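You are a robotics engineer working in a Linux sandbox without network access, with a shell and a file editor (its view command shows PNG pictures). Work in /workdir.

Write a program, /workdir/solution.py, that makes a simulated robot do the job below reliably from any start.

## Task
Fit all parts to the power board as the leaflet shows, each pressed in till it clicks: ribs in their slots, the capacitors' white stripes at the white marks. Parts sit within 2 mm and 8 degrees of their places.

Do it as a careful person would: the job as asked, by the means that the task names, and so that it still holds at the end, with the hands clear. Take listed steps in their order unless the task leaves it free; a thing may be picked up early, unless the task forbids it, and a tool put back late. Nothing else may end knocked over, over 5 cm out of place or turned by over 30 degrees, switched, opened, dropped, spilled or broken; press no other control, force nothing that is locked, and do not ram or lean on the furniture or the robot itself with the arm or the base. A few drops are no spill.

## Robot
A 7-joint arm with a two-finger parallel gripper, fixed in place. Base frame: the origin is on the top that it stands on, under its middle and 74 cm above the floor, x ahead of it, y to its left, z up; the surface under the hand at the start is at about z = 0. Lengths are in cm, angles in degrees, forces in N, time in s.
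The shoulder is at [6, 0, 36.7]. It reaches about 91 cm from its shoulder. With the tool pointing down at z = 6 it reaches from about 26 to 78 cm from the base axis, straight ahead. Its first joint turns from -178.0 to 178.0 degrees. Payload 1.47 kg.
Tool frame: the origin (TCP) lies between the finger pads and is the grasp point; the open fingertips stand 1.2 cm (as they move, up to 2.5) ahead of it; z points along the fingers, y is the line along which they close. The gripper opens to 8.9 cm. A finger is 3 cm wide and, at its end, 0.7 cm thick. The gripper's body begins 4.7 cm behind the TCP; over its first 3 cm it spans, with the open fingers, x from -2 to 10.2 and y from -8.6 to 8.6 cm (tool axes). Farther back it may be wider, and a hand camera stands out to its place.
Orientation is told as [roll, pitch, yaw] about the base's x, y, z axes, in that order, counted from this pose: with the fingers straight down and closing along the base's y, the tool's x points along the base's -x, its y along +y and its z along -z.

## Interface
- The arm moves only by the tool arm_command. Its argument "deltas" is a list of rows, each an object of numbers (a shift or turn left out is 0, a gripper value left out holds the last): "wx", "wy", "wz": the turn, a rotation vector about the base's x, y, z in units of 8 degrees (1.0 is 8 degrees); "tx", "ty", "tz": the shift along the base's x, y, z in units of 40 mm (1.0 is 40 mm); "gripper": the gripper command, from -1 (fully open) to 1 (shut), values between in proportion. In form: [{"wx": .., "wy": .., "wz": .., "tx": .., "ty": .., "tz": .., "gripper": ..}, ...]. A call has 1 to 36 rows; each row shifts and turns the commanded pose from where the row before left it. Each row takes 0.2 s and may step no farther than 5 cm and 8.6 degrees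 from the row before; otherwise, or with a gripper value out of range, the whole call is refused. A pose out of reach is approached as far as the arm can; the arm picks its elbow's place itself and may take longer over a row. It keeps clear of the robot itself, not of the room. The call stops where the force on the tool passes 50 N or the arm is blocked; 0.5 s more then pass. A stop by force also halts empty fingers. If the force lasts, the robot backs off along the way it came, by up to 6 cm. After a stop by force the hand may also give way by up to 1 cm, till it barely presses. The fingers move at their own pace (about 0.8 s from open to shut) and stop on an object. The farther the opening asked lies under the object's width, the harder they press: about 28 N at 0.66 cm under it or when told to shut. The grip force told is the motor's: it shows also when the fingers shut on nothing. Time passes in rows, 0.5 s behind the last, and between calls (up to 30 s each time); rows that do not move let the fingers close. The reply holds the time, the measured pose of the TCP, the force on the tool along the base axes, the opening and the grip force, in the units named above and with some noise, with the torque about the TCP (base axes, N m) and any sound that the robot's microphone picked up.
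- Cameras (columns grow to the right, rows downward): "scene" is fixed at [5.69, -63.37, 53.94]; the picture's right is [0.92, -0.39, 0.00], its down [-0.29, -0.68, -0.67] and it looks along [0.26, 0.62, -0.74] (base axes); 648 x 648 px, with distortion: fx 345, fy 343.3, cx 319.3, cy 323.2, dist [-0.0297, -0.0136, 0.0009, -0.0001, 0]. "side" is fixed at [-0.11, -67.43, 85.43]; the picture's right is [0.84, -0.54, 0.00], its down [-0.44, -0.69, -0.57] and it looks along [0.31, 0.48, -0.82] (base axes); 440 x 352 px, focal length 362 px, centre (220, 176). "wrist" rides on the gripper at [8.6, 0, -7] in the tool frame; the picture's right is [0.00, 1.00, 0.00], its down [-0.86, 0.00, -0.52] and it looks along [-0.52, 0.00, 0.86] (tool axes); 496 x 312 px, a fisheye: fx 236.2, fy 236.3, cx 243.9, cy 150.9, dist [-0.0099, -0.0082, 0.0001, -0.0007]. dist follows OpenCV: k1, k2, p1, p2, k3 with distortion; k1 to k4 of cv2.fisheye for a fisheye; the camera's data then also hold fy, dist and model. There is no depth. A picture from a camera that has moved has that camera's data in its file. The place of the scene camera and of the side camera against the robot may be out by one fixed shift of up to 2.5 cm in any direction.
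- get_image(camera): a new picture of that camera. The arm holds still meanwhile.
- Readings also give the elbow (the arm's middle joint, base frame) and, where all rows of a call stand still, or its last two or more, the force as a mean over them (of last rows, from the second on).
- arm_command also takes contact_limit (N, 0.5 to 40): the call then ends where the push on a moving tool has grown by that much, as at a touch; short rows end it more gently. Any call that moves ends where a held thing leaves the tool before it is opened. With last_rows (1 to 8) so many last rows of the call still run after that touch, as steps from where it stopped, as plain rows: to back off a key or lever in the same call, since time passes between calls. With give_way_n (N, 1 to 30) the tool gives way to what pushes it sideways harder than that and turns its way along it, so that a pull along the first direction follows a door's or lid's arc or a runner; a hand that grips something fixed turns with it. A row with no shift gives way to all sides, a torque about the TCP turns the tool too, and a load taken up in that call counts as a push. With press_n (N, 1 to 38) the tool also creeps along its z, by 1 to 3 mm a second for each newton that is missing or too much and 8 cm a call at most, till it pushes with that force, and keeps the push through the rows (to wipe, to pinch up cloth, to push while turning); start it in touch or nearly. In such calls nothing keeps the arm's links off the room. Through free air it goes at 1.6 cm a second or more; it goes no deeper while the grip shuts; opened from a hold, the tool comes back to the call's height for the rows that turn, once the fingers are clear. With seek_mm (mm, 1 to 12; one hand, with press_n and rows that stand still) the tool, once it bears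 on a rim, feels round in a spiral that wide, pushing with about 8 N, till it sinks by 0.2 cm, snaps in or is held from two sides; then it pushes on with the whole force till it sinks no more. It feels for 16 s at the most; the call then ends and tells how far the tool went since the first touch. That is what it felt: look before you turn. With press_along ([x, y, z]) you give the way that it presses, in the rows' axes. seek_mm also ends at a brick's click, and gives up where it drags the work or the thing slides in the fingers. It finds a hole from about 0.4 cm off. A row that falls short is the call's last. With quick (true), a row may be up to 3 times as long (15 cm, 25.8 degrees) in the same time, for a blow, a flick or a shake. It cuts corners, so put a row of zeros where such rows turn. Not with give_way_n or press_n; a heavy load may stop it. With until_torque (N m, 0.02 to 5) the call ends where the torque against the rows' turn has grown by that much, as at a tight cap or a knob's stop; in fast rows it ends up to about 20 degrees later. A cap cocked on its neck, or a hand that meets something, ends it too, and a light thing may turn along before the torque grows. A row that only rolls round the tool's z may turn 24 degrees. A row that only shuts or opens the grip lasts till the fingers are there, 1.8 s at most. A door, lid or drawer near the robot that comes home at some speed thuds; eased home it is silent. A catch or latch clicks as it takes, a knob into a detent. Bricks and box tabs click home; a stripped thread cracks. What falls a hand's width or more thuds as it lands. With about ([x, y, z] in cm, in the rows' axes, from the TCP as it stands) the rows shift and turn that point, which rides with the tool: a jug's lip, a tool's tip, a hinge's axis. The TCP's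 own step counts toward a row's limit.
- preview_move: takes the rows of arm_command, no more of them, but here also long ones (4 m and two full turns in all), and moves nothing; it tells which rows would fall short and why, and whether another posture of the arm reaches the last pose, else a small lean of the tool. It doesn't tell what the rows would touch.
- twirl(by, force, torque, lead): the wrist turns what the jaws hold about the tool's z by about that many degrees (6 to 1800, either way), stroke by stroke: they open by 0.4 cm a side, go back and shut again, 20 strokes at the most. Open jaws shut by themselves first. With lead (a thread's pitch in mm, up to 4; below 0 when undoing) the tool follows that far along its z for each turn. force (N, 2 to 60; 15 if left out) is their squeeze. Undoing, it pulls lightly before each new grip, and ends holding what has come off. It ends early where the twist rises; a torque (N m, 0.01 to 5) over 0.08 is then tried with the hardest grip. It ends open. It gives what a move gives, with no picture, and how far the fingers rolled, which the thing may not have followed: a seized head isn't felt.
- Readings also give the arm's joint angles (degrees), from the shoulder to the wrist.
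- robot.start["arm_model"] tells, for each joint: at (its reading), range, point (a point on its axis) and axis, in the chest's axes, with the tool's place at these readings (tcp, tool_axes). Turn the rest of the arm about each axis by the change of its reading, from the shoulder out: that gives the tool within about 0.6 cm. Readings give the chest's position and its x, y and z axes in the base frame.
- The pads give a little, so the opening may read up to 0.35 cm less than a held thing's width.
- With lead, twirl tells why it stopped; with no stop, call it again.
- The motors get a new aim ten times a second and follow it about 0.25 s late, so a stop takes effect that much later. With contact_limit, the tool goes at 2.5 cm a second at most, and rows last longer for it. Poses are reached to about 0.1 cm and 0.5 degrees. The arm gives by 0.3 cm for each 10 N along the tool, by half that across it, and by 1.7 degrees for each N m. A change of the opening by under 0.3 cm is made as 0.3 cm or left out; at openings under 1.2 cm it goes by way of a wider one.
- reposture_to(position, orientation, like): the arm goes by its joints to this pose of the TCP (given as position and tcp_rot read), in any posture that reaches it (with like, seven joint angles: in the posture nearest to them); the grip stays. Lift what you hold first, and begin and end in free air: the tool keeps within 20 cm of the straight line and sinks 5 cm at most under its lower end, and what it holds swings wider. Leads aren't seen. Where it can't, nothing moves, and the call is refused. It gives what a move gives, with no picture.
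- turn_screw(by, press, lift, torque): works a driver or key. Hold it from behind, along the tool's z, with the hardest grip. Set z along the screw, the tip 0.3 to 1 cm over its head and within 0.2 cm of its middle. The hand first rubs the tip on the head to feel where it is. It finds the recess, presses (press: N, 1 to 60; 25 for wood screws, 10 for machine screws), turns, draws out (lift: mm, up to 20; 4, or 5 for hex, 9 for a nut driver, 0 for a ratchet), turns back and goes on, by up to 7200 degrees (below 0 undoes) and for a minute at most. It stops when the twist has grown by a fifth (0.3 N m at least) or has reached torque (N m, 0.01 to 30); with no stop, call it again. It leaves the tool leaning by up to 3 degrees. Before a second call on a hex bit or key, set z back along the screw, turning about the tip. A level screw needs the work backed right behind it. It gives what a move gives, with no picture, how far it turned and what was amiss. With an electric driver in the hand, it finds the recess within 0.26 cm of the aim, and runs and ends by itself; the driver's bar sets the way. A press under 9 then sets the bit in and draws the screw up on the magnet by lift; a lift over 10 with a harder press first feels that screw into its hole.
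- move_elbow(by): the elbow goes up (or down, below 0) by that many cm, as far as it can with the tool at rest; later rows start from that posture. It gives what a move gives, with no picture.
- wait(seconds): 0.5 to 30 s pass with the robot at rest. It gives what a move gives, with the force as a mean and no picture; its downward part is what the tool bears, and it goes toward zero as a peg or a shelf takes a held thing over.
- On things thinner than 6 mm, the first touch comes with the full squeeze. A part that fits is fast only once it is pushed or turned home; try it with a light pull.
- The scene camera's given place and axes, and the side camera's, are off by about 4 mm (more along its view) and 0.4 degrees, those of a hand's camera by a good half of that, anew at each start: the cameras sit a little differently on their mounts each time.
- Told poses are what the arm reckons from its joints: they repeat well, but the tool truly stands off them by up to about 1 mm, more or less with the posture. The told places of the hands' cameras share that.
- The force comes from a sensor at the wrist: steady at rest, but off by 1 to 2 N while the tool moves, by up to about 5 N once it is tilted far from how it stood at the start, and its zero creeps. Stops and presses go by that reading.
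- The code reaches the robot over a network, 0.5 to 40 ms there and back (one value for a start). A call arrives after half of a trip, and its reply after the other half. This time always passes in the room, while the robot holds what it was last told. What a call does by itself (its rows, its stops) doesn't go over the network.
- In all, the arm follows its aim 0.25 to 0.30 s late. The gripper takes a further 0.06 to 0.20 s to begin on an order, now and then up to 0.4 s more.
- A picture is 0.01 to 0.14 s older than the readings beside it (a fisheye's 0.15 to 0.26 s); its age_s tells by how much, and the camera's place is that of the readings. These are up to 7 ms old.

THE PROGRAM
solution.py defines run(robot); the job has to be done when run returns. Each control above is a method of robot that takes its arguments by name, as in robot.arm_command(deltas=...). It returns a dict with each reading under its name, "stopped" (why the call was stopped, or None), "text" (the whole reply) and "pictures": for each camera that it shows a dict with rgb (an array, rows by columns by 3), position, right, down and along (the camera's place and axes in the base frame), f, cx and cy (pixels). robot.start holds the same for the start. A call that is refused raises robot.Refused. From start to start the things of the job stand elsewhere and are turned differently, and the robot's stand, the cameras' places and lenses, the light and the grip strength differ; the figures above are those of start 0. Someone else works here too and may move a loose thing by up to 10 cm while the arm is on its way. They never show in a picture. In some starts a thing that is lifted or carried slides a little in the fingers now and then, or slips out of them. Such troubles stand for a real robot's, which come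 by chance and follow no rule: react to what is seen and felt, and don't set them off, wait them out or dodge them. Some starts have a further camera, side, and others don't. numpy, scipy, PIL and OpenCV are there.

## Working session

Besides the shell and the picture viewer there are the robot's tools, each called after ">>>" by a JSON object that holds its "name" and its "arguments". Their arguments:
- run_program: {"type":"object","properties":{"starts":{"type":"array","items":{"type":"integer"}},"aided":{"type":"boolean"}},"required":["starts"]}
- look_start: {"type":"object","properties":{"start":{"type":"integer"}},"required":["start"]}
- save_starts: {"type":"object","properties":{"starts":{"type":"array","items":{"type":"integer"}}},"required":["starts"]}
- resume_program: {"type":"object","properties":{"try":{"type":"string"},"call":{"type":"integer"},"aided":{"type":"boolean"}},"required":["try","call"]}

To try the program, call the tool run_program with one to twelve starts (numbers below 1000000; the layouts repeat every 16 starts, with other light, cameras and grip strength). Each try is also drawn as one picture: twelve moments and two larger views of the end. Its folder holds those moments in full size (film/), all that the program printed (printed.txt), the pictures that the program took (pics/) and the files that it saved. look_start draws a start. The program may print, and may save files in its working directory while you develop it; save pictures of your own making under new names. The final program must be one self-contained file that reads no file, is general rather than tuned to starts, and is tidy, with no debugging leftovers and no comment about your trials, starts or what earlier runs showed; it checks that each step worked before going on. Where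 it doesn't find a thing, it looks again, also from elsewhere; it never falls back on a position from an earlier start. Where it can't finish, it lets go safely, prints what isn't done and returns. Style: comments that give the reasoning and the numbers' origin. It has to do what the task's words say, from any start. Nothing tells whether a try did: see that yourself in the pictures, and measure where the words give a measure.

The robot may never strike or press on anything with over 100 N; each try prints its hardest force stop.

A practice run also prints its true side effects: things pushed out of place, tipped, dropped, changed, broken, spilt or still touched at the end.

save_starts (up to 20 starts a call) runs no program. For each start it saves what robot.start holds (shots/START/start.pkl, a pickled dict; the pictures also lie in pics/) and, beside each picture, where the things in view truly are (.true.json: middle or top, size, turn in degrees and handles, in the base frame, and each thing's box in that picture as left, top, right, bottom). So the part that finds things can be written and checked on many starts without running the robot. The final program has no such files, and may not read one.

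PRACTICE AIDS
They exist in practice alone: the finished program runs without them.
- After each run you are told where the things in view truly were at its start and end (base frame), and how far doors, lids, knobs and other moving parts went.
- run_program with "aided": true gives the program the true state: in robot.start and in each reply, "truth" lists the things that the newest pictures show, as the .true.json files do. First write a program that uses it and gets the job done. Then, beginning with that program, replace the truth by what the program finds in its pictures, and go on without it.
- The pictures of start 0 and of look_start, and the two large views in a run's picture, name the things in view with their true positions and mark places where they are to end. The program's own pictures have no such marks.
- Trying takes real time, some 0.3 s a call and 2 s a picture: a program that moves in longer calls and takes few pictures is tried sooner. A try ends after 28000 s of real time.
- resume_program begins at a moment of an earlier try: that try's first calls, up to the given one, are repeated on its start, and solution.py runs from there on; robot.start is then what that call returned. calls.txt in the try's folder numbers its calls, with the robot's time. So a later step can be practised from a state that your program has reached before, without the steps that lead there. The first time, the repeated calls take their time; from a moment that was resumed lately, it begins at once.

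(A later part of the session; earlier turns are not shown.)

View /workdir/v/m.png

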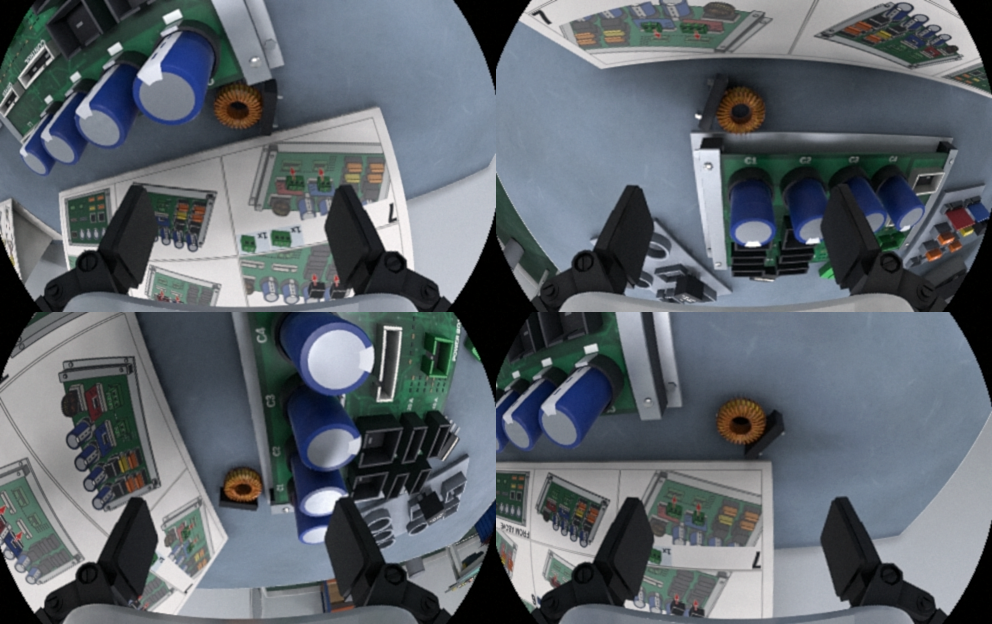

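```bash
cd /workdir; cmp solution.py final_038.py && echo same; wc -l solution.py; ls dev | tr '\n' ' ' | cut -c1-1500; echo; diff -r dev/src dev/src_bak23 && echo src=bak23; grep -n "def shove" -A75 dev/src/70_job.py
```

```text
same
2556 solution.py
a.txt b.txt b88_0.pkl b88_1.pkl b88_10.pkl b88_11.pkl b88_12.pkl b88_13.pkl b88_14.pkl b88_15.pkl b88_2.pkl b88_3.pkl b88_4.pkl b88_5.pkl b88_6.pkl b88_7.pkl b88_8.pkl b88_9.pkl ba.py boards.pkl build.py c.txt c110.pkl d.txt drops.pkl e1.py e2.py e3.py e33.py e34.py e35.py e36.py e37.py e38.py e39.py e4.py e40.py e41.py e42.py e43.py e44.py e45.py e46.py e5.py e6.py e7.py e8.py e9.py ed.py fake.py fix9.pkl fusesets.pkl geo.py hard hard0 he15.npy holds.pkl lg.py m110.pkl mont.py new148.txt old148.txt rec_010_start12.pkl rec_012_start1.pkl rec_012_start6.pkl rec_012_start9.pkl res.json seq.py short.sh sock.pkl sol.py src src_bak10 src_bak11 src_bak12 src_bak13 src_bak14 src_bak15 src_bak16 src_bak17 src_bak18 src_bak19 src_bak20 src_bak21 src_bak22 src_bak23 src_bak4 src_bak5 src_bak6 src_bak7 src_bak8 src_bak9 st_010_start12.pkl st_012_start1.pkl st_012_start6.pkl st_012_start9.pkl surveys.pkl surveys28.pkl t1.py t10.py t100.py t101.py t102.py t102b.py t103.py t104.py t105.py t11.py t110.py t111.py t112.py t113.py t114.py t115.py t116.py t117.py t118.py t119.py t12.py t120.py t13.py t130.py t131.py t131b.py t132.py t133.py t134.py t135.py t136.py t137.py t138.py t139.py t14.py t140.py t141.py t142.py t143.py t144.py t145.py t146.py t147.py t148.py t149.py t15.py t150.py t151.py t152.py t153.py t16.py t160.py t161.py t162.py t163.py t164.py t165.py t166.py t167.py t168.py t169.py t17.py t170.py t171.py t172.py t173.py t174.py t175.py t176.py t177.py t178.py t179.py t18.py t180.

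src=bak23
54:    def shove(self, thing, place):
55-        """Slide a part or blob to where it can be got at, and look at it anew; tells whether it could."""
56-        bench, planner = self.bench, self.planner
57-        room = bench.room(without=[thing] + [blob for blob in bench.blobs if across(blob.place, place) < 2.5])
58-        foot = place * [1, 1, 0]
59-        top = carry(thing.T, thing.kind.points)[:, 2].max() if isinstance(thing, Part) else 2 * place[2]
60-        slide = drag = planner.drag(foot, room)
61-        if not drag or across(place, self.arm.chain.shoulder) < 65:
62-            raised = room.height(place, 1.0) > 0
63-            slide = planner.push(foot, room, top) or raised and planner.push(place, room) or drag
64-        if slide:
65-            self.hand.slide(slide)
66-            bench.parts = [part for part in bench.parts if part is not thing]
67-            bench.blobs = [blob for blob in bench.blobs if blob is not thing] + [Blob("black", slide.end, 1)]
68-            self.examine(slide.end)
69-        return bool(slide)
70-
71-    def choose(self, socket):
72-        """The best move towards filling a socket. It looks on while what it knows is awkward."""
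73-        bench, kind, vain, shoves, searches = self.bench, socket.kind, 0, 0, 0
74-        for _ in range(30):
75-            parts = [part for part in bench.loose() if part.kind is kind]
76-            moves = list(filter(None, (self.planner.next_move(part, socket) for part in parts)))
77-            # What has fallen on the board is in the way, and goes first.
78-            move = min(moves, default=None,
79-                       key=lambda m: m.cost + 2 * (not m.part.sure) - 20 * bench.over_board(m.part.T[:3, 3]))
80-            missing = sum(s.kind is kind for s in BOARD.sockets) - sum(part.kind is kind for part in bench.parts)
81-            blob = self.lead(kind)
82-            if not parts and shoves < 2 and any(self.shove(thing, thing.place) for thing in self.wedged(kind)):
83-                shoves += 1
84-            elif missing > 0 and blob and vain < 4 and (move is None or move.cost > 11 and blob.real):
85-                self.examine(blob.place)
86-                vain += sum(part.kind is kind for part in bench.loose()) <= len(parts)
87-            elif move and move.part.studied:
88-                return move
89-            elif move:
90-                move.part.studied = True
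91-                self.examine(move.part.T[:3, 3])
92-            elif parts:
93-                move = self.make_room(parts, socket)
94-                if move:
95-                    return move
96-                if shoves > 5 or not any(self.shove(part, part.T[:3, 3]) for part in parts):
97-                    self.examine(parts[0].T[:3, 3])
98-                    raise Trouble("the fingers can't get at it")
99-                shoves += 1
100-            elif searches < 2:
101-                self.search()
102-                self.examine(carry(bench.places[BOARD], 4 * Z), 15)
103-                vain, searches = 0, searches + 1
104-            else:
105-                break
106-        raise Trouble("it's nowhere to be seen")
107-
108-    def make_room(self, parts, socket):
109-        """A move that takes a neighbour out of the way of one of these parts, or None."""
110-        bench = self.bench
111-        for part in parts:
112-            place = part.T[:3, 3]
113-            dubious = [blob for blob in bench.blobs if across(blob.place, place) < 6
114-                       or blob.strength < (0.45 if blob.hue == "black" else 0.3)]       # shade looks black
115-            move = self.planner.next_move(part, socket, dubious)
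116-            if move:
117-                return move
118-            for other in sorted(bench.loose(), key=lambda other: across(other.T[:3, 3], place))[1:]:
119-                if across(other.T[:3, 3], place) < 9 and self.planner.next_move(part, socket, [other]):
120-                    move = self.planner.lay_aside(other, bench.room(without=[other]))
121-                    if move:
122-                        return move
123-        return None
124-
125-    def fill(self, socket):
126-        """Move after move till the socket holds its part; gives that part."""
127-        hand, stuck = self.hand, 0
128-        for _ in range(20):
129-            move = None
```

```bash
cd /workdir; diff -r dev/src_bak22 dev/src
```

```text
diff -r dev/src_bak22/30_arm.py dev/src/30_arm.py
258,259c258,259
<         """The way up from a pose: (clearance of hand and load, pose, posture) every 2 cm.
<         Where the arm would fold or stretch too far it also leads outward or inward."""
---
>         """The way up from a pose, as far as the arm stays clear: (clearance of hand and load, pose, posture)
>         every 2 cm. Where the arm would fold or stretch too far it also leads outward or inward."""
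268c268,269
<                 if reached is not None and (not aside or self.free(line(tool, higher, 1.0), room, 0.15)):
---
>                 clear = reached is not None and room.takes_arm(self.chain.forward(reached[None])[1])[0]
>                 if clear and (not aside or self.free(line(tool, higher, 1.0), room, 0.15)):
272a274,275
>         while len(way) > 1 and not self.passes(way[-1][2], way[-1][2], room):      # no swing could begin there
>             way.pop()
301c304,305
<         if not lifts or ways[0][-1][0] >= 30:
---
>         _, top, posture = ways[0][-1]
>         if not lifts or self.nearest(shifted(top, 2 * Z), posture, 35) is not None:
diff -r dev/src_bak22/60_hand.py dev/src/60_hand.py
74,75c74,75
<         arm.must(arm.glide(shifted(low, 2.4 * Z), pace=0.4, contact_limit=limit, rest=3))
<         if (arm.zero - arm.force)[2] > 2:       # a part weighs under 1 N, a block 4
---
>         stopped = arm.glide(shifted(low, 2.4 * Z), pace=0.4, contact_limit=limit, rest=3)
>         if self.holds() and (arm.zero - arm.force)[2] > 2:      # a part weighs under 1 N, a block 4
78c78,79
<             raise Moved("the block comes along with it")
---
>             raise Moved("it's stuck, or its block comes along")
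>         arm.must(stopped)
```

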